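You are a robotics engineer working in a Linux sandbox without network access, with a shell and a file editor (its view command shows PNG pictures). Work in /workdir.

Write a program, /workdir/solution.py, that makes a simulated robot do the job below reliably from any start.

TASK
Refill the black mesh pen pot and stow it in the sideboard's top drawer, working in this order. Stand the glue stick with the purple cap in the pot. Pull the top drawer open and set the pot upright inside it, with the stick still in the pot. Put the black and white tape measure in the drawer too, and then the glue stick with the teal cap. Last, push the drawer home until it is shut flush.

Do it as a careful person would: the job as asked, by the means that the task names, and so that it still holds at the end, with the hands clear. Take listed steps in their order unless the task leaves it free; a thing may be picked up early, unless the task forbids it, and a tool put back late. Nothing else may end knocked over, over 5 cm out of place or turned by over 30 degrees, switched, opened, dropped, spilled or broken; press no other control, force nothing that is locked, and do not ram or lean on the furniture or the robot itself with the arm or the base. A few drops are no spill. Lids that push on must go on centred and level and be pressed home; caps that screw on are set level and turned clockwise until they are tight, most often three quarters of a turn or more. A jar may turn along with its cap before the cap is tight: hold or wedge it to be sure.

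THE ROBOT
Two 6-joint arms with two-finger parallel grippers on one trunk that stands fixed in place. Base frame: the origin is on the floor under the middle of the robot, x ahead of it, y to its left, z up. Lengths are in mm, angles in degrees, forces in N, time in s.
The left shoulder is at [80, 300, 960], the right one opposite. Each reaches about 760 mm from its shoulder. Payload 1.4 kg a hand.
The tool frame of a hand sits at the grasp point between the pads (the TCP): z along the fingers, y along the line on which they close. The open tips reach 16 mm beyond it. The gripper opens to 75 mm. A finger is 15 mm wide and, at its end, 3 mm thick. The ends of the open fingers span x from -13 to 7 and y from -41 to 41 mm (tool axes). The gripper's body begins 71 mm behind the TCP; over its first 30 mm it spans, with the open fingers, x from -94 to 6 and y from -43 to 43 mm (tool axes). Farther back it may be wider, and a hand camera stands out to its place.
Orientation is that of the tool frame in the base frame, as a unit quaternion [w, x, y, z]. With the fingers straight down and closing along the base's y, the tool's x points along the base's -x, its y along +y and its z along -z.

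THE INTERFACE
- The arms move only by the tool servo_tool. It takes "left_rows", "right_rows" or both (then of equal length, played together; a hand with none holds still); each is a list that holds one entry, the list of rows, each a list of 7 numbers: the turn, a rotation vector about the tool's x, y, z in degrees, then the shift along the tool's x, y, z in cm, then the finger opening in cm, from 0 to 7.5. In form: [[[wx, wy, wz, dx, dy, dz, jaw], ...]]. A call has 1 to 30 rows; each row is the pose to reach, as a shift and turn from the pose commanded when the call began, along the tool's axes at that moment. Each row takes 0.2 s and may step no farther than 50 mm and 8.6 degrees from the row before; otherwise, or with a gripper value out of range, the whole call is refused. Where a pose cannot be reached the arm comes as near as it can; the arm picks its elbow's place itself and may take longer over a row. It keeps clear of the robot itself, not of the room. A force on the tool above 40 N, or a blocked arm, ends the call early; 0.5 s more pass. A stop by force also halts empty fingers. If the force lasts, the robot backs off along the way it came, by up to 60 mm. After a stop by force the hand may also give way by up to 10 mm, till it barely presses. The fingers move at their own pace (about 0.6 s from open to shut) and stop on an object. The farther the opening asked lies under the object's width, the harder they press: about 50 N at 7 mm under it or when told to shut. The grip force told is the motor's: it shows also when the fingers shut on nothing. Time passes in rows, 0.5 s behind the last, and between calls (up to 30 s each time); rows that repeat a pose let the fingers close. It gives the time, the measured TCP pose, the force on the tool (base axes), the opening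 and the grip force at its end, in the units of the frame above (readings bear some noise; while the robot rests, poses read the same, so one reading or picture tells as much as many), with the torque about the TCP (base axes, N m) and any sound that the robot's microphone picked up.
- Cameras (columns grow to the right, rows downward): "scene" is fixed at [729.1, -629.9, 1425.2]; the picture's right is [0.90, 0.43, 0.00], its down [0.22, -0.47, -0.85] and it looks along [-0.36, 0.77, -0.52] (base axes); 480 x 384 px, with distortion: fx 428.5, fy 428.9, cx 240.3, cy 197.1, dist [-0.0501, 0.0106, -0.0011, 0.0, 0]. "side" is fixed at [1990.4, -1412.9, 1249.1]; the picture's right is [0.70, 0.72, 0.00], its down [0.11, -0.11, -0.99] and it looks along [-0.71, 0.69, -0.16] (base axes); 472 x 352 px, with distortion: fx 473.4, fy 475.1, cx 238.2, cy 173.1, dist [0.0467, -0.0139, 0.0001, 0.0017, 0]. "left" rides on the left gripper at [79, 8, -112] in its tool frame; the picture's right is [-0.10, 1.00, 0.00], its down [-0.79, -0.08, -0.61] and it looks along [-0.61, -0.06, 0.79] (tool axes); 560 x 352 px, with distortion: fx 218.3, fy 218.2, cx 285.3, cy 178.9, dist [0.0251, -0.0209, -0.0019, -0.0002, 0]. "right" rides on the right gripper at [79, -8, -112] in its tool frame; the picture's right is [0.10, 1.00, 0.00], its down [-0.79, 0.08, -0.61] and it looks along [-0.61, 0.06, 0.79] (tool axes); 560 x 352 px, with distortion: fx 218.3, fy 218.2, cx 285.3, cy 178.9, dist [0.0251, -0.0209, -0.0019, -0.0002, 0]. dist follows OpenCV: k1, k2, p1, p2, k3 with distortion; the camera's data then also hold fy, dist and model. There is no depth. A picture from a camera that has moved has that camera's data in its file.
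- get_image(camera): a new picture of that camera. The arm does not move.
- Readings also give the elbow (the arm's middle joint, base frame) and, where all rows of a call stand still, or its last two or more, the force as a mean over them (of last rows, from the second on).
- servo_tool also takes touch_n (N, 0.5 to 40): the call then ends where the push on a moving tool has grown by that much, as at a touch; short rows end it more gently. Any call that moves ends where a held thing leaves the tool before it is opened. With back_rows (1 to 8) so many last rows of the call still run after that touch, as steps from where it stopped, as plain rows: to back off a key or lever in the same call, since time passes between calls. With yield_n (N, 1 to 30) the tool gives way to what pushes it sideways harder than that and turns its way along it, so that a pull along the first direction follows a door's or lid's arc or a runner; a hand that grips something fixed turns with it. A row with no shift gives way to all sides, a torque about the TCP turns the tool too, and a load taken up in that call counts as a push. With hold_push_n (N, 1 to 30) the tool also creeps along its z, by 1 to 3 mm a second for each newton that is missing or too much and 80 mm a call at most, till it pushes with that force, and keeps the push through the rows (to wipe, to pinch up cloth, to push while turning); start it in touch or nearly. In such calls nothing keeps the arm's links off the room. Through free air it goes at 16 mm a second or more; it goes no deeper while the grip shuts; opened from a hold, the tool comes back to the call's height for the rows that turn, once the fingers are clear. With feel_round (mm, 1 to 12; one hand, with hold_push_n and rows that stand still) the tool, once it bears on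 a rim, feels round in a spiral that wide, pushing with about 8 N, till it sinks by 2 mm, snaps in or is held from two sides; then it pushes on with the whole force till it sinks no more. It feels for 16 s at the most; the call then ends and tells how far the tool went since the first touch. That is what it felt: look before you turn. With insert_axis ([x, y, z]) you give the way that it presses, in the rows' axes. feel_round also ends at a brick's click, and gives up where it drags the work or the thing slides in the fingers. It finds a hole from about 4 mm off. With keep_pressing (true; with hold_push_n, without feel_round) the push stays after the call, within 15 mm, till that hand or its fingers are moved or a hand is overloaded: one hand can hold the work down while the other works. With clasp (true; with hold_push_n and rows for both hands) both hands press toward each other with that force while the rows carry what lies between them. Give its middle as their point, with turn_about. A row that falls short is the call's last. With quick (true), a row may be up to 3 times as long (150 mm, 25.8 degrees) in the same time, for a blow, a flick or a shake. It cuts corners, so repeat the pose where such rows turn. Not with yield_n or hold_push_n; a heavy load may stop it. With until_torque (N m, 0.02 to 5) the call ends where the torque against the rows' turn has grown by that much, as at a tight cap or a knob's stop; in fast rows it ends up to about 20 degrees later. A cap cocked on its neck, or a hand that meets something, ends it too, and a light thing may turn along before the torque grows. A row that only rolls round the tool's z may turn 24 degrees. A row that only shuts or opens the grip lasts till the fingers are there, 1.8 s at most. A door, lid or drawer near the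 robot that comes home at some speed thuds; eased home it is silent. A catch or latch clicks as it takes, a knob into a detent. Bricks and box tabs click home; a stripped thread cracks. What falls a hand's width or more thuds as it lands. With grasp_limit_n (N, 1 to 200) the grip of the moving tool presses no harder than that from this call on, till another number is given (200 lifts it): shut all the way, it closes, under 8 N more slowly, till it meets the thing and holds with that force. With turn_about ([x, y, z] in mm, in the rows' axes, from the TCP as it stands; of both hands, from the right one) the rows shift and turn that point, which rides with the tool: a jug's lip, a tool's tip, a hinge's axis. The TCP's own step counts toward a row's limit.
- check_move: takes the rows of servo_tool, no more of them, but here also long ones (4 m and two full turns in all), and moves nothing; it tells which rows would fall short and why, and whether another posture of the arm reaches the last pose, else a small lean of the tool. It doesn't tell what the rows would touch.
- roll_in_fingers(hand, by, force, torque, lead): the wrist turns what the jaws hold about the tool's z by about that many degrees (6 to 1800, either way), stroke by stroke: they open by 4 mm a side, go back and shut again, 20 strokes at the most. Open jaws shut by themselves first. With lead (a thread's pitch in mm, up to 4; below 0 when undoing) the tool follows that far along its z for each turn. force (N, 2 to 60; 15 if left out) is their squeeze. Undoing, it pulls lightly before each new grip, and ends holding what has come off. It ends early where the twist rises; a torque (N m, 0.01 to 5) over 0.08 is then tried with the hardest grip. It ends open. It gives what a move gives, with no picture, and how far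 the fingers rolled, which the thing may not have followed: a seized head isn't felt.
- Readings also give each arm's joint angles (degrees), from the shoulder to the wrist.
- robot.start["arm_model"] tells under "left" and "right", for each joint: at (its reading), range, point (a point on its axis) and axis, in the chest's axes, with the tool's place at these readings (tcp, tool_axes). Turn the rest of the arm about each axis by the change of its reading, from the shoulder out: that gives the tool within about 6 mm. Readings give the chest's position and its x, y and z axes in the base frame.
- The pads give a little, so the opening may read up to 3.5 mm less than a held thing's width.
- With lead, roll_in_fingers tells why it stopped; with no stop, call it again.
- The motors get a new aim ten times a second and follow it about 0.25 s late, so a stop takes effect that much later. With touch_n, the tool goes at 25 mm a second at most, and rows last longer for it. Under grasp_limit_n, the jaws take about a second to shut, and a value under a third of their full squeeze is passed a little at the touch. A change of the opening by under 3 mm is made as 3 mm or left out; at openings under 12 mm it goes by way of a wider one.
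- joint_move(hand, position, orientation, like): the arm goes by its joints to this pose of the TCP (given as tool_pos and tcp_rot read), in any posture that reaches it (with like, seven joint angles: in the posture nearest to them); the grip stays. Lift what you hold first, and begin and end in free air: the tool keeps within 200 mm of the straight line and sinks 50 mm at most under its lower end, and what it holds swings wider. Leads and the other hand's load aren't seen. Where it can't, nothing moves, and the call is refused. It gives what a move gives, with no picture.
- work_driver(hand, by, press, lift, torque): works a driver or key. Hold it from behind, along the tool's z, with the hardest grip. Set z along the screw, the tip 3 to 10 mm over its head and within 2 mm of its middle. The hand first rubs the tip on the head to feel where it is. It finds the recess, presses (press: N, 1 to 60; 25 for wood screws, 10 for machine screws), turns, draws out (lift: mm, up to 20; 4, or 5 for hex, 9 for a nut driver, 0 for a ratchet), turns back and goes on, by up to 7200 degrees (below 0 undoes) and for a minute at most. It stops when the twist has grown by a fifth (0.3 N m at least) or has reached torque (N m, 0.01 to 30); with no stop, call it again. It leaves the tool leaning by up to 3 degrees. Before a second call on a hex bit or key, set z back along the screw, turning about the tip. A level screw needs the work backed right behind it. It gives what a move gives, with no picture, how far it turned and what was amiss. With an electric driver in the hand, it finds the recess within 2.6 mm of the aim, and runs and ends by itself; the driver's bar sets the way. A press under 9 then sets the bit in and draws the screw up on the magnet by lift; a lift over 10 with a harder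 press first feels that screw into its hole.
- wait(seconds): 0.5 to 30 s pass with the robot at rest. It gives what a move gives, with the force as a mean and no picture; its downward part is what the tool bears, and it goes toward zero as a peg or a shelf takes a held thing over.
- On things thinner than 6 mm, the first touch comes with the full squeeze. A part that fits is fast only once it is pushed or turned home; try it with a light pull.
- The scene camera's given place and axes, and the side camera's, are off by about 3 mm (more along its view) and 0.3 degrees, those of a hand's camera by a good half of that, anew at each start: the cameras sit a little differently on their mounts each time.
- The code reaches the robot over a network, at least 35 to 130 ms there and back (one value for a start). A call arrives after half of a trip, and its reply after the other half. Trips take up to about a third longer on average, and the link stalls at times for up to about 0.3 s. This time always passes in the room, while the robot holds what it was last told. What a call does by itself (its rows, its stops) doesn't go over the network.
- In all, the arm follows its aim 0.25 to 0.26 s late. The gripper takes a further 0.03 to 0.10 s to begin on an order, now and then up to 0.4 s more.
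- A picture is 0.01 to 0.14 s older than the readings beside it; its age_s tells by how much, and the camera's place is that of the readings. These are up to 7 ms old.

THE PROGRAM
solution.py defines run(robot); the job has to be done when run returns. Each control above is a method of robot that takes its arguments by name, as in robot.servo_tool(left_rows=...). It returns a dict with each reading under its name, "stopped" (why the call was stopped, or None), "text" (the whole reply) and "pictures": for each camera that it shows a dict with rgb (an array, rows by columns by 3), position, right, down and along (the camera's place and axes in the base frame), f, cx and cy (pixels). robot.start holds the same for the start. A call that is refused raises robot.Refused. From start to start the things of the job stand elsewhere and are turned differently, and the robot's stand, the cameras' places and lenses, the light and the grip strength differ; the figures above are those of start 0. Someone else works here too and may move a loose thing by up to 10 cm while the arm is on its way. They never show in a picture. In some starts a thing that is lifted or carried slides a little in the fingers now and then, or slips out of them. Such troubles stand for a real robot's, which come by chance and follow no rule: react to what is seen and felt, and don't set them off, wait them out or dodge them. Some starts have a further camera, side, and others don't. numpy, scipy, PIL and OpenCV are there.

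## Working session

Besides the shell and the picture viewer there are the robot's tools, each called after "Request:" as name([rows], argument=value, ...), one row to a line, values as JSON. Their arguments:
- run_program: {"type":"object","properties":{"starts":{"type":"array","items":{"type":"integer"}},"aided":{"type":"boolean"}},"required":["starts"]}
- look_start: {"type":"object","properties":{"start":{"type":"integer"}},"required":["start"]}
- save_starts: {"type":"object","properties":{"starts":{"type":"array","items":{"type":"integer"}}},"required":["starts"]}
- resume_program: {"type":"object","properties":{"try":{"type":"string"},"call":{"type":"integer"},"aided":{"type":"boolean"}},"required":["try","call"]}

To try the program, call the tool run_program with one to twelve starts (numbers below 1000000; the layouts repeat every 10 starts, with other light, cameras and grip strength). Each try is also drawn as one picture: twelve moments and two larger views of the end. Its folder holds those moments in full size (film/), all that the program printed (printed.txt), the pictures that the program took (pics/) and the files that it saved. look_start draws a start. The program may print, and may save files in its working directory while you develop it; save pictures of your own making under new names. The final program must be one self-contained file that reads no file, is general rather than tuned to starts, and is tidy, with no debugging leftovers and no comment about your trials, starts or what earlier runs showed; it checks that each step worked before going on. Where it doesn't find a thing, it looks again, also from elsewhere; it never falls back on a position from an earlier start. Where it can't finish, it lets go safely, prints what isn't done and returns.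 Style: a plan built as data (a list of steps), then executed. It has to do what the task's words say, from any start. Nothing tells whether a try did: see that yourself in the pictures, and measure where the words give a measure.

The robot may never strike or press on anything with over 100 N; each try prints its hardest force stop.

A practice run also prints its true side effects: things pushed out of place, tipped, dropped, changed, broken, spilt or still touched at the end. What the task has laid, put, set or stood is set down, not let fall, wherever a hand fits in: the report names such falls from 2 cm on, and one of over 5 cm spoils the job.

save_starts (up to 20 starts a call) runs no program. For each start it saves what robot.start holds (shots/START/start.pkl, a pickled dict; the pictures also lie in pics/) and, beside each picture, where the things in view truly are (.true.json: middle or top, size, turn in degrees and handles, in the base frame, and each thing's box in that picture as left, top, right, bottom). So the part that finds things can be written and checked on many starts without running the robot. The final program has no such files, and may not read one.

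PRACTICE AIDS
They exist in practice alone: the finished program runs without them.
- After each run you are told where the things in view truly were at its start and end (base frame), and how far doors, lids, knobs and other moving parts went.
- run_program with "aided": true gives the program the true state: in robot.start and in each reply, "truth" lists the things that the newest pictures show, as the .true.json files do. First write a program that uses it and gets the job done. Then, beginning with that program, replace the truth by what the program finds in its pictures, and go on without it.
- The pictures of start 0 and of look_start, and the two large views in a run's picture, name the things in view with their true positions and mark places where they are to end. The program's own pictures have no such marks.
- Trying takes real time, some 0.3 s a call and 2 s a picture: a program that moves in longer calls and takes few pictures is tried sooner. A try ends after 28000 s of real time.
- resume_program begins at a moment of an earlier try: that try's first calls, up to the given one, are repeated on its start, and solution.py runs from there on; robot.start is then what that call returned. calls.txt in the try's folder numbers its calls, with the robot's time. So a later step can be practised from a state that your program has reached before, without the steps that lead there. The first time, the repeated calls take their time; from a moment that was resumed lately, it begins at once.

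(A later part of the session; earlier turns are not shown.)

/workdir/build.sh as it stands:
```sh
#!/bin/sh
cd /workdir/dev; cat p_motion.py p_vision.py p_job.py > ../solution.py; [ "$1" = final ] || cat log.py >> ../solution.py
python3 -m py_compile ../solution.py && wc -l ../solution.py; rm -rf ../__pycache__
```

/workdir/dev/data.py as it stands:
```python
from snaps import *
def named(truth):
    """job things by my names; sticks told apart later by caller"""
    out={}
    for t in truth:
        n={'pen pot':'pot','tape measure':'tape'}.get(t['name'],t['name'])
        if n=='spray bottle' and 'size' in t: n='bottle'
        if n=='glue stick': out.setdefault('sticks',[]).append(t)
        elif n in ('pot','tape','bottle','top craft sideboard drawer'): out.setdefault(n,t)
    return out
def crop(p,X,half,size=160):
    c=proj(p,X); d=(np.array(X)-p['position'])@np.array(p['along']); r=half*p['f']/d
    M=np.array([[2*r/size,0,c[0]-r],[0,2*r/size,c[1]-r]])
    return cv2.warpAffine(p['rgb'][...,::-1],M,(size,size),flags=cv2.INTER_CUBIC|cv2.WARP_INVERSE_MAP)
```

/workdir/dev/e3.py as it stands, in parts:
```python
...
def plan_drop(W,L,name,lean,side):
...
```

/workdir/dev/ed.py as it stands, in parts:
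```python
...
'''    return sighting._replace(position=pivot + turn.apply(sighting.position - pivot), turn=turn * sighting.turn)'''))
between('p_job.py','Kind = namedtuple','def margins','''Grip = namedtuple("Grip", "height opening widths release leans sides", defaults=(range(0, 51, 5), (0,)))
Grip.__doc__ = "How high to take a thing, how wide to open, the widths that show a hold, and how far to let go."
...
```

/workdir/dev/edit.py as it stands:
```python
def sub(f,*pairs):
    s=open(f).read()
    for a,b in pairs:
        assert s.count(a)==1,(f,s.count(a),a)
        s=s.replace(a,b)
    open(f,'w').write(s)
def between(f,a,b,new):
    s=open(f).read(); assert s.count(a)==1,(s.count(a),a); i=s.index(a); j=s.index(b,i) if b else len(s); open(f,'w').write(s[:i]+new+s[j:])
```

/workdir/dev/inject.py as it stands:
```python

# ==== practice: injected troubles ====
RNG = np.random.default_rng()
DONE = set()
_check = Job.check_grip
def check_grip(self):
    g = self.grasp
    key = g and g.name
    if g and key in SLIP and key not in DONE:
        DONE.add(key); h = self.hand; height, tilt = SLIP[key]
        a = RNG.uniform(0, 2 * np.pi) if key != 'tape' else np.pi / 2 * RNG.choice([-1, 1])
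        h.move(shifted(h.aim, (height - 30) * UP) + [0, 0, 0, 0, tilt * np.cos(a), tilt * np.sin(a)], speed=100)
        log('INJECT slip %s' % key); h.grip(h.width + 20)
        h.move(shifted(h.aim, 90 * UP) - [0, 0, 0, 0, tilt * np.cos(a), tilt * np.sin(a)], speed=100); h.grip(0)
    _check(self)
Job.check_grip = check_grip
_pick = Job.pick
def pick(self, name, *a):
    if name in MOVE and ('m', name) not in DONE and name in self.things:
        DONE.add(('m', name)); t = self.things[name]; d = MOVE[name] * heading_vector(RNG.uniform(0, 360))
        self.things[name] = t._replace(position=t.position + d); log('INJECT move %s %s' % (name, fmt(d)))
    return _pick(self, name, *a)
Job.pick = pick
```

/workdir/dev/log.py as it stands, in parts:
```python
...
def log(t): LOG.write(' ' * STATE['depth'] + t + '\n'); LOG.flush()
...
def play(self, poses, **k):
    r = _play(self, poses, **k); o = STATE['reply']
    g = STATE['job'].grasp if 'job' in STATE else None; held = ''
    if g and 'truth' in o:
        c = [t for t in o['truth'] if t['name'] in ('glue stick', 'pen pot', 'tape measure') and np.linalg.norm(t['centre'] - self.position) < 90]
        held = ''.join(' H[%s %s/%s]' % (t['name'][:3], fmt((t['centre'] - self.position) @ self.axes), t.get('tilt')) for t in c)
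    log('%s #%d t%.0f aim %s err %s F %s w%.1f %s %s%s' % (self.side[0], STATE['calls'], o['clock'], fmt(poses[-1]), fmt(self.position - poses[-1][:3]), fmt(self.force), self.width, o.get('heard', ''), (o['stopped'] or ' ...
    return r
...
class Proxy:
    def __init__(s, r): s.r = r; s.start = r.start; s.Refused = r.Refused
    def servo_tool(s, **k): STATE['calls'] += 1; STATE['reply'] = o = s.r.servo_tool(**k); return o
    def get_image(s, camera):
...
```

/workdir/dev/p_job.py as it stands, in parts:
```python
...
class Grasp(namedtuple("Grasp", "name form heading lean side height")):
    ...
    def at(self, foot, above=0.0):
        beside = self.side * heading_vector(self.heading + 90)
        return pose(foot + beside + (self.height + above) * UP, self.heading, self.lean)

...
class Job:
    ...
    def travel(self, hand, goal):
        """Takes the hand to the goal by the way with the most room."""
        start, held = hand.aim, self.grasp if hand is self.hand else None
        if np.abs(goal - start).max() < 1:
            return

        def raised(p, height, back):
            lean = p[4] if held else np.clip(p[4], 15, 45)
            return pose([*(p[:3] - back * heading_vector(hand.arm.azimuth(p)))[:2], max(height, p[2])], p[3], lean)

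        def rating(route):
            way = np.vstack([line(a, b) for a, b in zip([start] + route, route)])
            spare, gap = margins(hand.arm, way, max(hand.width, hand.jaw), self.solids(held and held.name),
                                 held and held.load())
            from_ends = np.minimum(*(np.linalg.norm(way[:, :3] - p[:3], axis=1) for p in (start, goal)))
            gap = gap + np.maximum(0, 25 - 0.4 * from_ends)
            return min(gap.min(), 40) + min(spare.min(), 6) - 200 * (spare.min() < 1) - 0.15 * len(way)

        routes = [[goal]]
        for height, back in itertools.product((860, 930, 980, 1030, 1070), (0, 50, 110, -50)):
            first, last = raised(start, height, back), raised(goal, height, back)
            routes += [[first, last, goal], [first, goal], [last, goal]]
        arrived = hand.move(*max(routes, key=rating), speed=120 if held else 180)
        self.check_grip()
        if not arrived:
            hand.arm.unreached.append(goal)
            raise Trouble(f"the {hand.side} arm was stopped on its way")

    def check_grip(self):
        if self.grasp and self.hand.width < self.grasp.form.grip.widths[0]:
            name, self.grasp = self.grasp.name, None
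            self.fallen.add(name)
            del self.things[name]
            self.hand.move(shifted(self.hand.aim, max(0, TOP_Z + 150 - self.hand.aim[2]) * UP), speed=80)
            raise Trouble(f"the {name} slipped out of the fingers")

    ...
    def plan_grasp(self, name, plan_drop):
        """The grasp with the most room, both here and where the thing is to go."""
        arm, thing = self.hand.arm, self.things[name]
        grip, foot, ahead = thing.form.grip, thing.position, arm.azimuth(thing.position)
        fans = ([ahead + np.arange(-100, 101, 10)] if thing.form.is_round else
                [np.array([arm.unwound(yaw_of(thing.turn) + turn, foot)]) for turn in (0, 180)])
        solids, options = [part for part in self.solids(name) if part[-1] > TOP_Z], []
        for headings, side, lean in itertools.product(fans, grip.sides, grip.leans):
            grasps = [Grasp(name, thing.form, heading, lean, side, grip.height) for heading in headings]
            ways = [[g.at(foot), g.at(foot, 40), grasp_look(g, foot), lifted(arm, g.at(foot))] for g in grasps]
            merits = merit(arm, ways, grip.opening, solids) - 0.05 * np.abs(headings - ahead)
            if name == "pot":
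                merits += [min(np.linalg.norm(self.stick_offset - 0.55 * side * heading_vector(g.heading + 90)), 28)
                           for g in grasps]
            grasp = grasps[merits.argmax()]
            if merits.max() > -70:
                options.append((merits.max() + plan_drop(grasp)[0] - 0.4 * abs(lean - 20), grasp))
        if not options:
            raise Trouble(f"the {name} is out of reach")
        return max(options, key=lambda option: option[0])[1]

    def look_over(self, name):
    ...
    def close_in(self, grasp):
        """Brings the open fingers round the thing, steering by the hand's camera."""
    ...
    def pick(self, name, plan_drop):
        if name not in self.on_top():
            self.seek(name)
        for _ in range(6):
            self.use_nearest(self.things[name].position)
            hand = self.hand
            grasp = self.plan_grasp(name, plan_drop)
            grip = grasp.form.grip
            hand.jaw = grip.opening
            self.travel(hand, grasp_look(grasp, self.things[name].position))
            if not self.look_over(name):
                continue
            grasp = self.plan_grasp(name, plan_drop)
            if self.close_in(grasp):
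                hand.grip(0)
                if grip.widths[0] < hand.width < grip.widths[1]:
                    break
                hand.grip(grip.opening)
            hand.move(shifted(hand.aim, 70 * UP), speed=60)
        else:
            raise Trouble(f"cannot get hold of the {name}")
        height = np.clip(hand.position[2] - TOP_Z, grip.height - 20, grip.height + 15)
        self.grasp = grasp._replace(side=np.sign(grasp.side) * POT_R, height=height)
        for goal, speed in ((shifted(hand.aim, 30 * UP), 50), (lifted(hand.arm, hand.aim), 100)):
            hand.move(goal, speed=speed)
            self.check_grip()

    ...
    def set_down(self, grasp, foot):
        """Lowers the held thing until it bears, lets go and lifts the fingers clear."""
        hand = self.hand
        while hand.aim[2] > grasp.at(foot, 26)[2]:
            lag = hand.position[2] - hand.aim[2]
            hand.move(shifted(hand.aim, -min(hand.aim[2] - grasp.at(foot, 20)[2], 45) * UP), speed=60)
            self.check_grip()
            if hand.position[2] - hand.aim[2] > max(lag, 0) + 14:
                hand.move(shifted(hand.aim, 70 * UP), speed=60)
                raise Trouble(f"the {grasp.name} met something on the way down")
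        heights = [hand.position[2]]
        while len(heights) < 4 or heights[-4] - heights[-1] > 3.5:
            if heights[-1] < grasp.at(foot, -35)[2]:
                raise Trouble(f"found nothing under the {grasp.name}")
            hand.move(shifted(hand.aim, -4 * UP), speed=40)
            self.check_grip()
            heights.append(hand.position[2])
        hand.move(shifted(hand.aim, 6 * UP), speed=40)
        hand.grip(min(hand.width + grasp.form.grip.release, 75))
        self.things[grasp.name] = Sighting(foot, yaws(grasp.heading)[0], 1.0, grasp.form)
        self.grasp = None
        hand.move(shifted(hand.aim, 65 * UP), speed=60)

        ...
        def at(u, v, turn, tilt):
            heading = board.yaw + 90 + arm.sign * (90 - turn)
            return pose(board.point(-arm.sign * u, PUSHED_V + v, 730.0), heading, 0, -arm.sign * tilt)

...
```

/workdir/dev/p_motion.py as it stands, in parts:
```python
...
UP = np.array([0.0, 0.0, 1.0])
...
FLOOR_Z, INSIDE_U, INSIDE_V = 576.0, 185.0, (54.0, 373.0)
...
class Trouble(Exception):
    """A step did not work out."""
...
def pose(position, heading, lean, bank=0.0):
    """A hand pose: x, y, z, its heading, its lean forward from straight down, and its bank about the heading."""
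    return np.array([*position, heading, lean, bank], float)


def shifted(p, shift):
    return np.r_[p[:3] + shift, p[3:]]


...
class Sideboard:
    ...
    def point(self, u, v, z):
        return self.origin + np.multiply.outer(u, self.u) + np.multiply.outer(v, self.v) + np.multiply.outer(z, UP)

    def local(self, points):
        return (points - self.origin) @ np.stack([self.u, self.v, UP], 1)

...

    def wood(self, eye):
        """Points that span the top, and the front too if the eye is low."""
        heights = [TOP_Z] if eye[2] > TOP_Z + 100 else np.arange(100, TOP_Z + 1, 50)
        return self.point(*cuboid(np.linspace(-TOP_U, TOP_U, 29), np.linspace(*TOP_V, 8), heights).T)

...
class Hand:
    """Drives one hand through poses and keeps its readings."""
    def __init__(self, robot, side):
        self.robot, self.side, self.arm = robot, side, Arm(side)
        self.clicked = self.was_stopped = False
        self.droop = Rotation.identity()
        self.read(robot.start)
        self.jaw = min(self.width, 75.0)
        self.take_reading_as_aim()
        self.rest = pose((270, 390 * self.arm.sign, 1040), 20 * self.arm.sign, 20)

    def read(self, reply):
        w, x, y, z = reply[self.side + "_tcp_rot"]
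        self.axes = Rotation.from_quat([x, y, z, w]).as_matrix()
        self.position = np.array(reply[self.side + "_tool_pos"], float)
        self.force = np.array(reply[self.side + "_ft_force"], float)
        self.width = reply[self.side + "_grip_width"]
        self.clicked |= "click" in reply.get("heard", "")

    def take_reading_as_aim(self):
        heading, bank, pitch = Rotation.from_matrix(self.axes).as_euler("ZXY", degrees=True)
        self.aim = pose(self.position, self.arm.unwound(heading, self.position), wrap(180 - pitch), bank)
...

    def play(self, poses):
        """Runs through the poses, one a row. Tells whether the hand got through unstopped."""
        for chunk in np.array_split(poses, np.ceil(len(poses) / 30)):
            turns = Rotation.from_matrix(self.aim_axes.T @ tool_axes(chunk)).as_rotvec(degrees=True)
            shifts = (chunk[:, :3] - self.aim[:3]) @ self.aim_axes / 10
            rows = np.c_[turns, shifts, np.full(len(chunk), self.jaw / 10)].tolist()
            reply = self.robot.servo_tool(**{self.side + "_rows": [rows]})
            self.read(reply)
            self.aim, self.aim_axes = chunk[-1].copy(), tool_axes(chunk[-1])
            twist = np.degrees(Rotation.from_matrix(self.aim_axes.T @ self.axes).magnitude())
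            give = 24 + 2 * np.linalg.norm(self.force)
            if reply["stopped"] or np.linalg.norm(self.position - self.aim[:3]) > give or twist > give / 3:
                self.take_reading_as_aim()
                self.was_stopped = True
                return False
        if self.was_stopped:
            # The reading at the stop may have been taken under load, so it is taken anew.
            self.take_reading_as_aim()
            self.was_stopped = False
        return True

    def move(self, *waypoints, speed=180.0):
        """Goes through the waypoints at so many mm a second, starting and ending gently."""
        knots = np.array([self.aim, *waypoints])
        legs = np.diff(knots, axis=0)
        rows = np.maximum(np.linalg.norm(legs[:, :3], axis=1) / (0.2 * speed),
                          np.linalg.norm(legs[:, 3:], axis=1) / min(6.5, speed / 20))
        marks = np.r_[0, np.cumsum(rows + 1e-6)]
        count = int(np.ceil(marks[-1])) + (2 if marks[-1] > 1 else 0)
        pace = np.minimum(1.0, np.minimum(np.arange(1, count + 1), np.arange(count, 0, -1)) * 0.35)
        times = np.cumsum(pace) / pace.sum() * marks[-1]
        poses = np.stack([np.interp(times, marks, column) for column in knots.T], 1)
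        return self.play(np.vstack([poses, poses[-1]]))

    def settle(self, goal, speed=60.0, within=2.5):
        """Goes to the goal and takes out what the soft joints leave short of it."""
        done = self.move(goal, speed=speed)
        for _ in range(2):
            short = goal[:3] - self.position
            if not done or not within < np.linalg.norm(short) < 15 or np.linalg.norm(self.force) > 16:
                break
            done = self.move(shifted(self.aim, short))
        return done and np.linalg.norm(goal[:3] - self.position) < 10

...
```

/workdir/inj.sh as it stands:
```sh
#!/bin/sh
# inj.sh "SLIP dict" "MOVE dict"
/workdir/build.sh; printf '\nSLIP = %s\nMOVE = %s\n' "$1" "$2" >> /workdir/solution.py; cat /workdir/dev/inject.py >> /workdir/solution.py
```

Request:
run_program(starts=[0], aided=true)

```text
start 0: the program ran to its end; ended at 6 s after 5 calls; force stops 0; side effects: none; picture: runs/016_start0/film.png
truly, at the start (base frame, mm): glue stick middle [565.0, 477.0, 848.0], turned -44.0 degrees; pen pot middle [601.0, 255.0, 849.0], turned 120.0 degrees; top craft sideboard drawer middle [675.0, 180.0, 630.0], slid to 0.0 (shut 0.0, open 308.0); tape measure middle [322.0, 447.0, 833.0], turned -5.0 degrees; glue stick middle [466.0, 487.0, 848.0], turned 131.0 degrees; sponge middle [445.0, 332.0, 816.0]; spray bottle middle [629.0, 516.0, 935.0], turned -45.0 degrees; hot glue stick middle [706.0, 185.0, 818.0], slid to 0.0 (shut 0.0, open 29.0); plywood gift tag middle [714.0, 389.0, 801.0], turned -49.0 degrees; spray bottle trigger middle [603.0, 542.0, 1025.0], turned to -0.0 degrees (shut 0.0, open 20.0); glue gun switch middle [729.0, 159.0, 838.0], slid to 0.0 (shut 0.0, open 10.0); cordless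 glue gun middle [733.0, 101.0, 818.0], turned -45.0 degrees; glue gun trigger middle [722.0, 114.0, 818.0], slid to -0.0 (shut 0.0, open 10.0); silicone glue mat middle [728.0, 106.0, 801.0], turned -135.0 degrees; plywood gift tag middle [806.0, 297.0, 801.0], turned -135.0 degrees
truly, at the end (base frame, mm): glue stick middle [565.0, 477.0, 848.0], turned -44.0 degrees; pen pot middle [601.0, 255.0, 849.0], turned 120.0 degrees; top craft sideboard drawer middle [675.0, 180.0, 630.0], slid to 0.0 (shut 0.0, open 308.0); tape measure middle [322.0, 447.0, 833.0], turned -5.0 degrees; glue stick middle [466.0, 487.0, 848.0], turned 131.0 degrees; sponge middle [445.0, 332.0, 816.0]; spray bottle middle [629.0, 516.0, 935.0], turned -45.0 degrees; hot glue stick middle [706.0, 185.0, 818.0], slid to 0.0 (shut 0.0, open 29.0); glue gun switch middle [729.0, 159.0, 838.0], slid to 0.0 (shut 0.0, open 10.0); plywood gift tag middle [714.0, 389.0, 801.0], turned -49.0 degrees; cordless glue gun middle [733.0, 101.0, 818.0], turned -45.0 degrees; glue gun trigger middle [722.0, 114.0, 818.0], slid to -0.0 (shut 0.0, open 10.0); plywood gift tag middle [806.0, 297.0, 801.0], turned -135.0 degrees; silicone glue mat middle [728.0, 106.0, 801.0], turned -135.0 degrees
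truly, parts that move: top craft sideboard drawer slides from 0 (shut) to 308 (open) mm: 0 at the start, 0 to 0 on the way, 0 at the end; hot glue stick slides from 0 (shut) to 29 (open) mm: 0 at the start, 0 to 0 on the way, 0 at the end; spray bottle trigger turns from 0 (shut) to 20 (open) degrees: -0 at the start, -0 to -0 on the way, -0 at the end; glue gun switch slides from 0 (shut) to 10 (open) mm: 0 at the start, 0 to 0 on the way, 0 at the end; glue gun trigger slides from 0 (shut) to 10 (open) mm: -0 at the start, -0 to -0 on the way, -0 at the end
 'size': [25.0, 24.0, 97.0], 'yaw': 131.0, 'tilt': 0, 'foot_top_z': [800.0, 897.0]}, {'name': 'spray bottle trigger', 'centre': [603.0, 542.0, 1025.0], 'handles': [[599.0, 547.0, 1020.0]], 'moves': 'turns', 'axis': [-0.71, -0.71, 0.0], 'pivot': [606.0, 539.0, 1048.0], 'now': -0.0, 'shut_open': [0.0, 20.0]}, {'name': 'sponge', 'centre': [445.0, 332.0, 816.0], 'corners': [[456.0, 279.0, 829.0], [498.0, 322.0, 803.0], [435.0, 385.0, 803.0], [393.0, 343.0, 803.0]], 'top_z': 832.0}, {'name': 'spray bottle', 'centre': [629.0, 516.0, 935.0], 'size': [111.0, 58.0, 270.0], 'yaw': -45.0, 'tilt': 0, 'foot_top_z': [800.0, 1070.0]}, {'name': 'hot glue stick', 'centre': [706.0, 185.0, 818.0], 'moves': 'slides', 'axis': [0.71, -0.71, 0.0], 'now': 0.0, 'shut_open': [0.0, 29.0]}, {'name': 'glue gun switch', 'centre': [729.0, 159.0, 838.0], 'moves': 'slides', 'axis': [0.71, -0.71, 0.0], 'now': 0.0, 'shut_open': [0.0, 10.0]}, {'name': 'plywood gift tag', 'centre': [714.0, 389.0, 801.0], 'size': [110.0, 64.0, 3.0], 'yaw': -49.0, 'tilt': 0, 'foot_top_z': [800.0, 803.0]}, {'name': 'cordless glue gun', 'centre': [733.0, 101.0, 818.0], 'size': [153.0, 123.0, 32.0], 'yaw': -45.0, 'tilt': 0, 'foot_top_z': [802.0, 834.0]}, {'name': 'glue gun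 trigger', 'centre': [722.0, 114.0, 818.0], 'moves': 'slides', 'axis': [-0.71, 0.71, 0.0], 'now': -0.0, 'shut_open': [0.0, 10.0]}, {'name': 'plywood gift tag', 'centre': [806.0, 297.0, 801.0], 'size': [110.0, 64.0, 3.0], 'yaw': -135.0, 'tilt': 0, 'foot_top_z': [800.0, 803.0]}, {'name': 'silicone glue mat', 'centre': [728.0, 106.0, 801.0], 'size': [200.0, 220.0, 2.0], 'yaw': -135.0, 'tilt': 0, 'foot_top_z': [800.0, 802.0]}]}
clock: 6.0
left_tool_pos: [581.6, 293.9, 1020.1]
left_tcp_rot: [0.256, -0.208, 0.943, 0.051]
left_ft_force: [-0.8, 0.1, -0.2]
left_mean force: [-2.28, 0.54, 0.14]
left_ft_torque: [-0.03, -0.01, -0.06]
left_grip_width: 75.0
left_grasp_force: 0.0
left_joint angles: [2.8, 53.5, 0.0, 17.9, 80.9, 103.0, 24.5]
left_elbow: [291.9, 288.1, 1117.0]
right_tool_pos: [397.8, -299.6, 884.2]
right_tcp_rot: [0.002, -0.003, 1.0, 0.004]
right_ft_force: [-0.1, 0.1, -0.4]
right_mean force: [0.25, -0.06, -0.12]
right_ft_torque: [0.02, -0.01, 0.01]
right_grip_width: 75.0
right_grasp_force: 0.1
right_joint angles: [-0.1, 26.8, 0.0, 93.3, 59.7, 89.6, -0.4]
right_elbow: [198.9, -299.9, 1196.0]
left joints allow a turn about the tool's z of: [0.0, -90.0]
chest position: [0.0, -0.0, 959.9]
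chest axes: [[1.0, 0.0, 0.0], [0.0, 1.0, 0.0], [0.0, 0.0, 1.0]]
```

```bash
cd /workdir && sed "s/'truth': .*//" runs/016_start0/printed.txt | cut -c1-2200 | head -8
```

```text
[ 973.  993. 1013. 1033. 1053. 1073. 1093.] [ 22.42768656  13.42211516  -3.66845746 -21.44553229 -33.27513295
 -45.57723508 -58.32088605]
{'stopped': None, 'text': "left hand would fall short: row 4, 5, 6, 7 (row 4: the arm can't take that pose from this posture; short by 17.0 mm and 0.0 degrees; no clear posture reaches the last pose from here; it does with the tool turned by [6.0, -14.0, 0.0] degrees about the base axes)", 'left hand would fall short': "row 4, 5, 6, 7 (row 4: the arm can't take that pose from this posture; short by 17.0 mm and 0.0 degrees; no clear posture reaches the last pose from here; it does with the tool turned by [6.0, -14.0, 0.0] degrees about the base axes)", 
{'stopped': None, 'text': 'every row is in reach', 'every row is in reach': '', 
{'stopped': None, 'text': "clock: 5.0\nleft_tool_pos: [581.6, 293.9, 1020.1]\nleft_tcp_rot: [0.256, -0.208, 0.943, 0.051]\nleft_ft_force: [-2.4, 0.6, -0.5]\nleft_ft_torque: [-0.03, -0.03, -0.02]\nleft_grip_width: 75.0\nleft_grasp_force: 0.0\nleft_joint angles: [2.8, 53.5, 0.0, 17.9, 80.9, 103.0, 24.5]\nleft_elbow: [291.9, 288.1, 1117.0]\nleft hand out of reach, approached as far as the arm can: row 4 (row 4: the arm can't take that pose from this posture; short by 17.0 mm and 0.0 degrees)\nright_tool_pos: [397.8, -299.6, 884.2]\nright_tcp_rot: [0.002, -0.003, 1.0, 0.004]\nright_ft_force: [0.1, 0.6, -0.3]\nright_ft_torque: [-0.01, 0.0, 0.01]\nright_grip_width: 75.0\nright_grasp_force: 0.0\nright_joint angles: [-0.1, 26.8, 0.0, 93.3, 59.7, 89.6, -0.4]\nright_elbow: [198.9, -299.9, 1196.0]\nleft joints allow a turn about the tool's z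 of: [0.0, 0.0]\nchest position: [0.0, -0.0, 959.9]\nchest axes: [[1.0, 0.0, 0.0], [0.0, 1.0, 0.0], [0.0, 0.0, 1.0]]", 'clock': 5.0, 'left_tool_pos': [581.6, 293.9, 1020.1], 'left_tcp_rot': [0.256, -0.208, 0.943, 0.051], 'left_ft_force': [-2.4, 0.6, -0.5], 'left_ft_torque': [-0.03, -0.03, -0.02], 'left_grip_width': 75.0, 'left_grasp_force': 0.0, 'left_joint angles': [2.8, 53.5, 0.0, 17.9, 80.9, 103.0, 24.5], 'left_elbow': [291.9, 288.1, 1117.0], 'left hand out of reach, approached as far as the arm can': "row 4 (row 4: the arm can't take that pose from this posture; short by 17.0 mm and 0.0 degrees)", 'right_tool_pos': [397.8, -299.6, 884.2], 'right_tcp_rot': [0.002, -0.003, 1.0, 0.004], 'right_ft_force': [0.1, 0.6, -0.3], 'right_ft_torque': [-0.01, 0.0, 0.01], 'right_grip_width': 75.0, 'right_grasp_force': 0.0, 'right_joint angles': [-0.1, 26.8, 0.0, 93.3, 59.7, 89.6, -0.4], 'right_elbow': [198.9, -299.9, 1196.0], "left joints allow a turn about the tool's z of": [0.0, 0.0], 'chest position': [0.0, -0.0, 959.9], 'chest axes': [[1.0, 0.0, 0.0], [0.0, 1.0, 0.0], [0.0, 0.0, 1.0]], 
clock: 6.0
left_tool_pos: [581.6, 293.9, 1020.1]
left_tcp_rot: [0.256, -0.208, 0.943, 0.051]
```

```bash
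cd /workdir && grep -a -v '   T ' runs/015_start7/log.txt | cut -c1-170 | awk '/#54 /{f=1} f' | grep -v 'spot (t\|spot (pot'| head -34
```

```text
  l #54 t84 aim [501.9 459.4 882.0 -99.9 -70.0 0.0] err [-1.1 3.4 18.0] F [2.6 -1.3 2.8] w23.4   H[glu [-28.3 3.7 16.2]/1]
  l #55 t85 aim [501.9 459.4 888.0 -99.9 -70.0 0.0] err [-1.4 3.0 12.0] F [0.7 -0.9 1.3] w23.4   H[glu [-28.2 3.2 16.4]/1]
  l #56 t86 aim [501.9 459.4 888.0 -99.9 -70.0 0.0] err [-1.2 2.6 12.8] F [-0.9 1.0 1.3] w33.5   H[glu [-48.6 -0.7 21.1]/0]
  l #57 t88 aim [501.9 459.4 953.0 -99.9 -70.0 0.0] err [-4.6 2.3 -0.3] F [0.3 0.4 -3.1] w33.5  
> pick (purple stick,.)
 < plan_grasp (purple stick,.) (purple stick,form,20.1,45,0,86) 
 > travel (left,[401.3 424.9 950.0 20.1 45.0 0.0])
  l #59 t97 aim [401.3 424.9 950.0 20.1 45.0 0.0] err [-3.8 2.2 5.9] F [3.8 1.5 0.4] w61.6  
 > look_over (purple stick)
  snap 14 left
  < spot (purple stick,.,[360.0 321.0 800.0 360.0 326.0 800.0]) True S([523.7 474.6 811.9] yaw-144 tilt0 q0.87) raw S([580.9 489.3 842.3] yaw17 tilt1 q0.45) droop [0.4 -2
 < look_over  True 
 < plan_grasp (purple stick,.) (purple stick,form,20.6,50,0,86) 
 > close_in ((purple stick,form,20.6,50,0,86))
  > travel (left,[523.7 474.6 947.9 20.6 50.0 0.0])
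   l #61 t101 aim [523.7 474.6 947.9 20.6 50.0 0.0] err [-6.6 1.9 11.6] F [-3.8 -1.9 -0.7] w61.6  
  l #62 t102 aim [523.7 474.6 935.9 20.6 50.0 0.0] err [-4.2 2.4 17.6] F [-0.4 0.5 2.6] w61.6  
 < close_in  False 
 l #63 t105 aim [523.7 474.6 1005.9 20.6 50.0 0.0] err [-4.1 1.3 2.0] F [-0.2 -0.4 -3.5] w61.6  
 < plan_grasp (purple stick,.) (purple stick,form,20.6,50,0,86) 
 > travel (left,[395.7 426.3 961.9 20.6 50.0 0.0])
  l #64 t107 aim [395.7 426.3 961.9 20.6 50.0 0.0] err [-4.2 1.2 7.8] F [2.7 1.4 1.5] w61.6  
 > look_over (purple stick)
  snap 15 left
  < spot (purple stick,.,[383.7 334.6 800.0 383.7 339.6 800.0]) True S([524.9 474.9 812.6] yaw-133 tilt0 q0.86) raw S([668.1 527.2 821.9] yaw112 tilt1 q0.55) droop [-0.0 
 < look_over  True 
 < plan_grasp (purple stick,.) (purple stick,form,-9.4,40,0,86) 
 > close_in ((purple stick,form,-9.4,40,0,86))
  > travel (left,[524.9 474.9 948.6 -9.4 40.0 0.0])
   l #66 t111 aim [524.9 474.9 948.6 -9.4 40.0 0.0] err [-5.0 1.9 10.8] F [-4.9 -2.7 -1.1] w61.6  
  l #67 t112 aim [524.9 474.9 936.6 -9.4 40.0 0.0] err [-3.7 3.2 19.0] F [0.2 0.1 0.7] w61.6  
 < close_in  False 
 l #68 t115 aim [524.9 474.9 1006.6 -9.4 40.0 0.0] err [-5.5 2.8 12.3] F [-4.5 -1.8 -3.1] w61.6  
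 < plan_grasp (purple stick,.) (purple stick,form,-9.4,40,0,86) 
```

```bash
cd /workdir && cat dev/p_motion.py > solution.py && cat >> solution.py <<'EOF'

def run(robot):
    np.set_printoptions(precision=1, suppress=True)
    h = Hand(robot, "left")
    P = pose((480, 350, 980), 25, 30)
    def cycle(tag):
        e = []
        for d in (-40, 0, -40, 0):
            h.move(shifted(P, d * UP), speed=60); e.append(h.position - h.aim[:3])
        print(tag, *e, Rotation.from_matrix(h.aim_axes.T @ h.axes).as_rotvec(degrees=True))
    h.move(shifted(h.aim, 120 * UP), P)
    cycle('plain')
    h.aim = h.aim + [6, -5, 15, 0, 0, 0]
    cycle('offset')
    for k in range(2):
        x, y, z, w = Rotation.from_matrix(h.aim_axes).as_quat()
        j = robot.wait(seconds=0.5)
        r = robot.joint_move(hand='left', position=h.aim[:3].tolist(), orientation=[w, x, y, z], like=j['left_joint angles'])
        h.read(r); print('jm', r['clock'] - j['clock'], h.position - h.aim[:3], r['stopped'], [k for k in r if k not in j])
        cycle('after')
EOF
```

```text
(no output)
```

Request:
run_program(starts=[2], aided=true)

```text
start 2: the program ran to its end; ended at 39 s after 21 calls; force stops 0; side effects: none; picture: runs/017_start2/film.png
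truly, at the start (base frame, mm): glue stick middle [554.0, 366.0, 848.0], turned 100.0 degrees; pen pot middle [485.0, 286.0, 849.0], turned -142.0 degrees; top craft sideboard drawer middle [604.0, 250.0, 630.0], slid to 0.0 (shut 0.0, open 308.0); tape measure middle [362.0, 511.0, 833.0], turned 62.0 degrees; glue stick middle [342.0, 582.0, 848.0], turned -118.0 degrees; sponge middle [375.0, 403.0, 816.0]; spray bottle trigger middle [533.0, 613.0, 1025.0], turned to -0.0 degrees (shut 0.0, open 20.0); spray bottle middle [559.0, 587.0, 935.0], turned -45.0 degrees; tip of the white bud sprig middle [383.0, -719.0, 726.0], turned to -0.0 degrees (shut 0.0, open 30.0)
truly, at the end (base frame, mm): glue stick middle [554.0, 366.0, 848.0], turned 100.0 degrees; pen pot middle [478.0, 339.0, 849.0], turned -141.0 degrees; top craft sideboard drawer middle [604.0, 250.0, 630.0], slid to 0.0 (shut 0.0, open 308.0); tape measure middle [362.0, 511.0, 833.0], turned 62.0 degrees; glue stick middle [342.0, 582.0, 848.0], turned -118.0 degrees; sponge middle [375.0, 403.0, 816.0]; hot glue stick middle [635.0, 256.0, 818.0], slid to 0.0 (shut 0.0, open 29.0); spray bottle middle [559.0, 587.0, 935.0], turned -45.0 degrees; glue gun switch middle [659.0, 230.0, 838.0], slid to 0.0 (shut 0.0, open 10.0); spray bottle trigger middle [533.0, 613.0, 1025.0], turned to -0.0 degrees (shut 0.0, open 20.0); plywood gift tag middle [643.0, 460.0, 801.0], turned -49.0 degrees; cordless glue gun middle [662.0, 172.0, 818.0], turned -45.0 degrees; glue gun trigger middle [652.0, 184.0, 818.0], slid to -0.0 (shut 0.0, open 10.0); silicone glue mat middle [658.0, 177.0, 801.0], turned -135.0 degrees; plywood gift tag middle [735.0, 368.0, 801.0], turned -135.0 degrees; tip of the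 white bud sprig middle [383.0, -719.0, 726.0], turned to -0.0 degrees (shut 0.0, open 30.0)
truly, parts that move: top craft sideboard drawer slides from 0 (shut) to 308 (open) mm: 0 at the start, 0 to 0 on the way, 0 at the end; spray bottle trigger turns from 0 (shut) to 20 (open) degrees: -0 at the start, -0 to -0 on the way, -0 at the end; tip of the white bud sprig turns from 0 (shut) to 30 (open) degrees: -0 at the start, -0 to -0 on the way, -0 at the end; hot glue stick slides from 0 (shut) to 29 (open) mm: 0 at the start, 0 to 0 on the way, 0 at the end; glue gun switch slides from 0 (shut) to 10 (open) mm: 0 at the start, 0 to 0 on the way, 0 at the end; glue gun trigger slides from 0 (shut) to 10 (open) mm: -0 at the start, -0 to -0 on the way, -0 at the end
plain [0.6 0.9 5.9] [-1.3  0.5 -5.6] [0.8 0.4 7.1] [-0.5  0.4 -3.9] [-0.1  0.5  0.2]
offset [ -5.3   3.8 -12.9] [ -6.9   4.6 -22.1] [-4.2  4.7 -9.3] [ -6.2   4.6 -21.5] [-0.5  0.8  0.2]
jm 0.8000000000000007 [-0.5  2.4 -0.9] None []
after [-0.9  1.   6.2] [-1.   0.9 -4.3] [0.8 0.8 6.4] [-0.4  0.5 -4.2] [-0.1  0.5  0.2]
jm 0.6999999999999993 [-0.3  0.5 -4. ] None []
after [-0.4  0.4  5.1] [-1.3  0.5 -5.8] [0.2 0.2 5.2] [ 0.2  0.1 -4.2] [-0.   0.4  0.2]
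```

```bash
cd /workdir/dev && cat > /tmp/e.py <<'EOF'
from edit import *
f='p_motion.py'
sub(f,('''        self.clicked = self.was_stopped = False
''','''        self.clicked, self.in_step = False, True
'''),
('''        w, x, y, z = reply[self.side + "_tcp_rot"]
        self.axes = Rotation.from_quat([x, y, z, w]).as_matrix()
''','''        self.quaternion, self.joints = reply[self.side + "_tcp_rot"], reply[self.side + "_joint angles"]
        self.axes = Rotation.from_quat(np.roll(self.quaternion, -1)).as_matrix()
'''),
('''    def play(self, poses):
''','''    def get_in_step(self):
        """After a call has ended early, commands the pose that is read, so that the aim is known again."""
        self.take_reading_as_aim()
        try:
            self.read(self.robot.joint_move(hand=self.side, position=self.position.tolist(),
                                            orientation=self.quaternion, like=self.joints))
            self.in_step = True
        except self.robot.Refused:
            self.in_step = False

    def play(self, poses):
'''))
between(f,'''            twist = np.degrees(''','''    def move(''','''            if reply["stopped"] or "out of reach" in reply["text"]:
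                self.get_in_step()
                return False
        if not self.in_step:
            self.get_in_step()
        return True

''')
sub(f,('not within < np.linalg.norm(short) < 15','not within < np.linalg.norm(short) < 18'))
f='p_job.py'
sub(f,('''        """The grasp with the most room, both here and where the thing is to go."""''','''        """The grasp with the most room, both here and where the thing is to go, and whether it fits here."""'''),
('''            grasp = grasps[merits.argmax()]
            if merits.max() > -70:
                options.append((merits.max() + plan_drop(grasp)[0] - 0.4 * abs(lean - 20), grasp))
        if not options:
            raise Trouble(f"the {name} is out of reach")
        return max(options, key=lambda option: option[0])[1]
''','''            grasp, fits = grasps[merits.argmax()], merits.max() > -70
            options.append((fits, merits.max() + (plan_drop(grasp)[0] if fits else 0) - 0.4 * abs(lean - 20), grasp))
        fits, _, grasp = max(options, key=lambda option: option[:2])
        return grasp, fits
'''),
('''            grasp = self.plan_grasp(name, plan_drop)
            grip = grasp.form.grip''','''            grasp, _ = self.plan_grasp(name, plan_drop)
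            grip = grasp.form.grip'''),
('''            grasp = self.plan_grasp(name, plan_drop)
            if self.close_in(grasp):''','''            grasp, fits = self.plan_grasp(name, plan_drop)
            if not fits:
                raise Trouble(f"no way for the fingers to get at the {name}")
            if self.close_in(grasp):'''),
('''            hand.move(shifted(hand.aim, -min(hand.aim[2] - grasp.at(foot, 20)[2], 45) * UP), speed=60)
            self.check_grip()
            if hand.position[2] - hand.aim[2] > max(lag, 0) + 14:''','''            done = hand.move(shifted(hand.aim, -min(hand.aim[2] - grasp.at(foot, 20)[2], 45) * UP), speed=60)
            self.check_grip()
            if not done or hand.position[2] - hand.aim[2] > max(lag, 0) + 14:'''),
)
sub('log.py',('''    def servo_tool(s, **k):''','''    def joint_move(s, **k):
        STATE['calls'] += 1; log('joint_move')
        try: return s.r.joint_move(**k)
        except s.Refused as e: log('REFUSED %s' % e); raise
    def servo_tool(s, **k):'''),
('''(o['stopped'] or '')[:110],''','''(o['stopped'] or '')[:110] + ('OUT OF REACH' if 'out of reach' in o['text'] else ''),'''))
EOF
PYTHONPATH=. python3 /tmp/e.py && grep -a -l RESYNC ../runs/01[0-4]_*/log.txt | head -20; grep -a -h RESYNC ../runs/01[0-4]_*/log.txt | cut -c1-220 | head -30
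```

```text
../runs/010_start1/log.txt
../runs/010_start2/log.txt
../runs/010_start5/log.txt
../runs/011_start7/log.txt
../runs/011_start9/log.txt
../runs/012_start36/log.txt
../runs/012_start47/log.txt
../runs/013_start102/log.txt
../runs/013_start103/log.txt
../runs/014_start2/log.txt
r #164 t280 aim [625.0 49.2 700.0 44.9 57.0 0.0] err [-23.5 -22.6 -23.0] F [-1.5 -1.0 2.1] w0.0  stopped in row 5 (right hand): the force on the tool passed its limit at 40 N (the readings are from after the RESYNC
r #182 t312 aim [545.7 125.5 715.0 44.9 57.0 0.0] err [-15.4 -15.7 -11.6] F [-1.7 -1.2 0.8] w0.0  stopped in row 3 (right hand): the force on the tool passed its limit at 40 N (the readings are from after the RESYNC
r #199 t342 aim [543.7 123.5 715.0 44.9 57.0 0.0] err [-9.9 -11.1 -3.0] F [-1.7 -1.7 1.7] w0.0  stopped in row 5 (right hand): the force on the tool passed its limit at 40 N (the readings are from after the RESYNC
r #160 t261 aim [580.0 75.2 700.0 55.2 57.0 0.0] err [-16.9 -18.6 -12.9] F [1.1 0.2 -1.0] w0.0  stopped in row 5 (right hand): the force on the tool passed its limit at 40 N (the readings are from after the RESYNC
r #175 t286 aim [505.0 155.9 715.0 45.2 57.0 0.0] err [-16.6 -17.6 -12.8] F [1.1 0.1 -1.3] w0.0  stopped in row 4 (right hand): the force on the tool passed its limit at 40 N (the readings are from after the RESYNC
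r #190 t311 aim [506.3 157.2 715.0 45.2 57.0 0.0] err [-19.6 -16.0 -12.2] F [-3.1 -4.8 1.5] w0.0  stopped in row 3 (right hand): the force on the tool passed its limit at 40 N (the readings are from after the RESYNC
r #205 t336 aim [505.4 156.3 715.0 45.2 57.0 0.0] err [-17.0 -14.2 -10.6] F [-2.3 -2.7 2.0] w0.0  stopped in row 5 (right hand): the force on the tool passed its limit at 40 N (the readings are from after the RESYNC
r #164 t259 aim [577.8 8.6 700.0 44.9 57.0 0.0] err [-123.7 -122.8 -16.6] F [0.7 -0.9 0.3] w0.0  stopped in row 8 (right hand): the force on the tool passed its limit at 40 N (the readings are from after the RESYNC
 r #166 t263 aim [218.2 -194.9 760.0 44.9 45.0 0.0] err [46.7 10.3 -22.7] F [0.0 -2.1 -5.8] w62.4   RESYNC
r #169 t271 aim [548.4 49.8 680.0 49.9 57.0 0.0] err [-115.7 -121.3 -9.9] F [0.9 -0.1 -0.1] w0.0  stopped in row 4 (right hand): the force on the tool passed its limit at 40 N (the readings are from after the RESYNC
 r #171 t275 aim [228.8 -184.3 760.0 44.9 45.0 0.0] err [32.2 16.7 -19.7] F [-0.5 -2.3 -7.1] w62.1   RESYNC
r #174 t284 aim [548.0 49.5 680.0 44.9 57.0 0.0] err [-101.2 -109.0 -10.9] F [0.0 -1.0 -0.2] w0.0  stopped in row 5 (right hand): the force on the tool passed its limit at 40 N (the readings are from after the RESYNC
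r #190 t313 aim [534.5 120.7 715.0 49.9 57.0 0.0] err [-9.5 -23.6 -32.6] F [3.1 2.9 -0.2] w0.0  stopped in row 5 (right hand): the force on the tool passed its limit at 43 N (the readings are from after the RESYNC
 r #166 t273 aim [382.8 -121.4 700.0 144.9 0.0 -55.0] err [-8.1 -23.1 30.0] F [-0.3 -0.5 -0.1] w0.0  stopped in row 14 (right hand): the arm was blocked (forearm on the robot's body); the commanded pose is now t RESYNC
r #181 t309 aim [637.5 132.1 700.0 144.9 0.0 -55.0] err [-15.0 -22.4 -37.1] F [0.5 -0.4 0.0] w0.0   RESYNC
r #186 t326 aim [459.9 188.1 700.0 -45.1 0.0 75.0] err [9.8 16.0 32.5] F [-2.9 -2.6 3.1] w0.0   RESYNC
r #80 t120 aim [301.5 -187.2 651.9 54.9 57.0 36.0] err [41.5 34.9 2.6] F [1.2 1.7 -0.6] w35.7  stopped in row 10 (right hand): the force on the tool passed its limit at 42 N (the readings are from after th RESYNC
  l #119 t185 aim [199.2 409.8 949.7 53.2 35.0 0.0] err [27.1 -36.2 -4.8] F [0.9 -0.6 2.3] w71.7   RESYNC
  l #120 t186 aim [199.2 409.8 949.7 53.2 35.0 0.0] err [27.1 -36.3 -4.8] F [2.0 -0.8 1.7] w71.7   RESYNC
  l #121 t188 aim [199.2 409.8 949.7 53.2 35.0 0.0] err [27.0 -36.3 -4.9] F [1.8 -0.5 2.0] w71.7   RESYNC
  l #122 t189 aim [199.2 409.8 949.7 53.2 35.0 0.0] err [27.0 -36.3 -4.9] F [1.4 -0.9 1.0] w71.7   RESYNC
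r #193 t307 aim [641.0 85.0 730.0 -24.5 0.0 80.0] err [-33.3 -36.1 7.1] F [-2.5 -12.2 2.5] w0.0   RESYNC
 r #195 t315 aim [333.7 -13.4 760.0 45.5 45.0 0.0] err [11.5 70.9 -3.3] F [-0.5 0.4 2.4] w62.4   RESYNC
r #212 t346 aim [556.1 134.2 700.0 -34.5 0.0 80.0] err [-22.3 -17.5 -10.3] F [-4.6 -2.6 3.9] w0.0  stopped in row 5 (right hand): the force on the tool passed its limit at 40 N (the readings are from after the RESYNC
r #230 t380 aim [552.7 130.7 700.0 -34.5 0.0 80.0] err [-13.5 -18.2 0.2] F [0.3 -0.5 -2.0] w0.0  stopped in row 5 (right hand): the force on the tool passed its limit at 40 N (the readings are from after the RESYNC
r #247 t407 aim [554.2 132.3 700.0 -34.5 0.0 80.0] err [-17.9 -18.5 -0.4] F [-0.3 -0.2 0.5] w0.0  stopped in row 4 (right hand): the force on the tool passed its limit at 40 N (the readings are from after the RESYNC
r #176 t294 aim [671.0 84.7 730.0 -44.9 0.0 70.0] err [-14.6 -13.0 -16.6] F [-4.9 -1.7 3.2] w0.0  stopped in row 2 (right hand): the force on the tool passed its limit at 40 N (the readings are from after the RESYNC
r #54 t78 aim [497.4 143.1 657.1 54.5 57.0 27.0] err [-2.5 -3.1 16.1] F [-16.2 -13.3 8.8] w60.8  stopped in row 2 (right hand): the force on the tool passed its limit at 51 N (the readings are from after the RESYNC
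r #62 t84 aim [491.4 141.8 654.9 54.5 57.0 27.0] err [3.3 -2.1 16.9] F [-0.8 -1.1 0.1] w62.0  stopped in row 2 (right hand): the force on the tool passed its limit at 40 N (the readings are from after the RESYNC
 l #107 t165 aim [247.5 492.6 976.1 12.7 15.0 0.0] err [4.9 3.8 -32.3] F [0.2 0.8 -0.4] w0.0  stopped in row 6 (left hand): the held thing left the tool; the commanded pose is now the measured one RESYNC
```

```bash
cd /workdir/dev && cat > /tmp/e.py <<'EOF'
from edit import *
f='p_motion.py'
sub(f,('''            if reply["stopped"] or "out of reach" in reply["text"]:
''','''            astray = np.linalg.norm(self.position - self.aim[:3]) > 30 + 2 * np.linalg.norm(self.force)
            if reply["stopped"] or "out of reach" in reply["text"] or astray:
'''))
EOF
PYTHONPATH=. python3 /tmp/e.py; cat > carry.py <<'EOF'
# share of each carry that runs over the floor (straight lines between logged aims)
from lib import *
import re,sys
for d in sorted(sum([glob.glob('/workdir/runs/%s_*'%r) for r in sys.argv[1:]],[])):
    L=open(d+'/log.txt',errors='ignore').read().split('\n'); b=None; prev=None; out={}; name=None
    for l in L:
        m=re.match(r'=== \w+ -> \S+ board \(\[(\S+) (\S+) \S+\],(\S+),(\S+)\)',l)
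        if m: b=Sideboard(np.array([float(m[1]),float(m[2]),0]),float(m[3]),float(m[4]))
        m=re.match(r'=== (fill_pot|stow) \(([a-z ]+)',l)
        if m: name=m[2]
        m=re.match(r'\s*l #\d+ t\d+ aim \[(\S+) (\S+) (\S+) ',l)
        if m and b:
            p=np.array([float(x) for x in m.groups()])
            if 'H[' in l and prev is not None:
                q=b.local(np.linspace(prev,p,50)); over=(q[:,1]>30)|((np.abs(q[:,0])<170)&(q[:,1]>54-b.pulled)&(b.pulled>0))
                o=out.setdefault(name,[0,0]); n=np.linalg.norm(p-prev); o[0]+=n*(~over).mean(); o[1]+=n
            prev=p
    print(d.split('/')[-1],{k:'%.0f/%.0f'%tuple(v) for k,v in out.items()})
EOF
python3 carry.py 013
```

```text
013_start100 {}
013_start101 {}
013_start102 {}
013_start103 {}
013_start104 {}
013_start105 {}
013_start106 {}
013_start107 {}
013_start108 {}
013_start109 {}
013_start36 {}
013_start47 {}
```

```bash
cd /workdir/dev && python3 - <<'EOF'
from edit import *
sub('carry.py',("        m=re.match(r'\\s*l #","        if 'close_in  True' in l: held=True\n        if '> set_down' in l or '===' in l: held=False\n        m=re.match(r'\\s*l #"),("if 'H[' in l and prev","if held and prev"),("name=None\n","name=None; held=False\n"))
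EOF
python3 carry.py 013
```

```text
013_start100 {'purple stick': '19/570', 'pot': '0/668', 'tape': '219/815', 'teal stick': '67/815'}
013_start101 {'purple stick': '82/461', 'pot': '0/661', 'tape': '133/790', 'teal stick': '62/851'}
013_start102 {'purple stick': '71/430', 'pot': '0/643', 'tape': '40/726', 'teal stick': '70/829'}
013_start103 {'purple stick': '104/469', 'pot': '0/618', 'tape': '242/973', 'teal stick': '31/849'}
013_start104 {'purple stick': '292/681', 'pot': '0/565', 'tape': '83/800', 'teal stick': '0/760'}
013_start105 {'purple stick': '86/474', 'pot': '0/636', 'tape': '9/810', 'teal stick': '0/715'}
013_start106 {'purple stick': '122/532', 'pot': '0/642', 'tape': '245/806', 'teal stick': '67/808'}
013_start107 {'purple stick': '0/460', 'pot': '0/746', 'tape': '285/826', 'teal stick': '108/824'}
013_start108 {'purple stick': '124/411', 'pot': '0/615', 'tape': '255/849', 'teal stick': '120/797'}
013_start109 {'purple stick': '132/539', 'pot': '0/607', 'tape': '196/854', 'teal stick': '137/793'}
013_start36 {'purple stick': '116/512', 'pot': '0/637', 'tape': '206/806', 'teal stick': '48/810'}
013_start47 {'purple stick': '0/468', 'pot': '0/751', 'tape': '284/827', 'teal stick': '118/828'}
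```

```bash
cd /workdir/dev && cat > /tmp/e.py <<'EOF'
from edit import *
sub('p_motion.py',('''    def wood(self, eye):''','''    def lies_under(self, points):
        """For each point, whether the top or the open drawer would catch what falls from it."""
        u, v, _ = self.board_placeholder
    def wood(self, eye):'''.replace('''self.board_placeholder
''','''self.local(points).T
        return (v > 30) | (np.abs(u) < INSIDE_U - 20) & (v > INSIDE_V[0] + 20 - self.pulled)

''')))
sub('p_job.py',('''            return min(gap.min(), 40) + min(spare.min(), 6) - 200 * (spare.min() < 1) - 0.15 * len(way)
''','''            length = len(way) + (4 * np.sum(~self.board.lies_under(way[:, :3])) if held else 0)
            return min(gap.min(), 40) + min(spare.min(), 6) - 200 * (spare.min() < 1) - 0.15 * length
'''),
('''        arrived = hand.move(*max''','''        if held:
            u = np.clip(self.board.local(start[:3])[0], -150, 150)
            routes += [[np.r_[self.board.point(u, 45.0, z), (start[3:] + goal[3:]) / 2], goal]
                       for z in (start[2], (start[2] + goal[2]) / 2)]
        arrived = hand.move(*max'''))
EOF
PYTHONPATH=. python3 /tmp/e.py; cd ..; ./inj.sh "{'purple stick':(70,0),'pot':(50,0),'tape':(70,0),'teal stick':(70,0)}" "{}"
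```

```text
1377 ../solution.py
```

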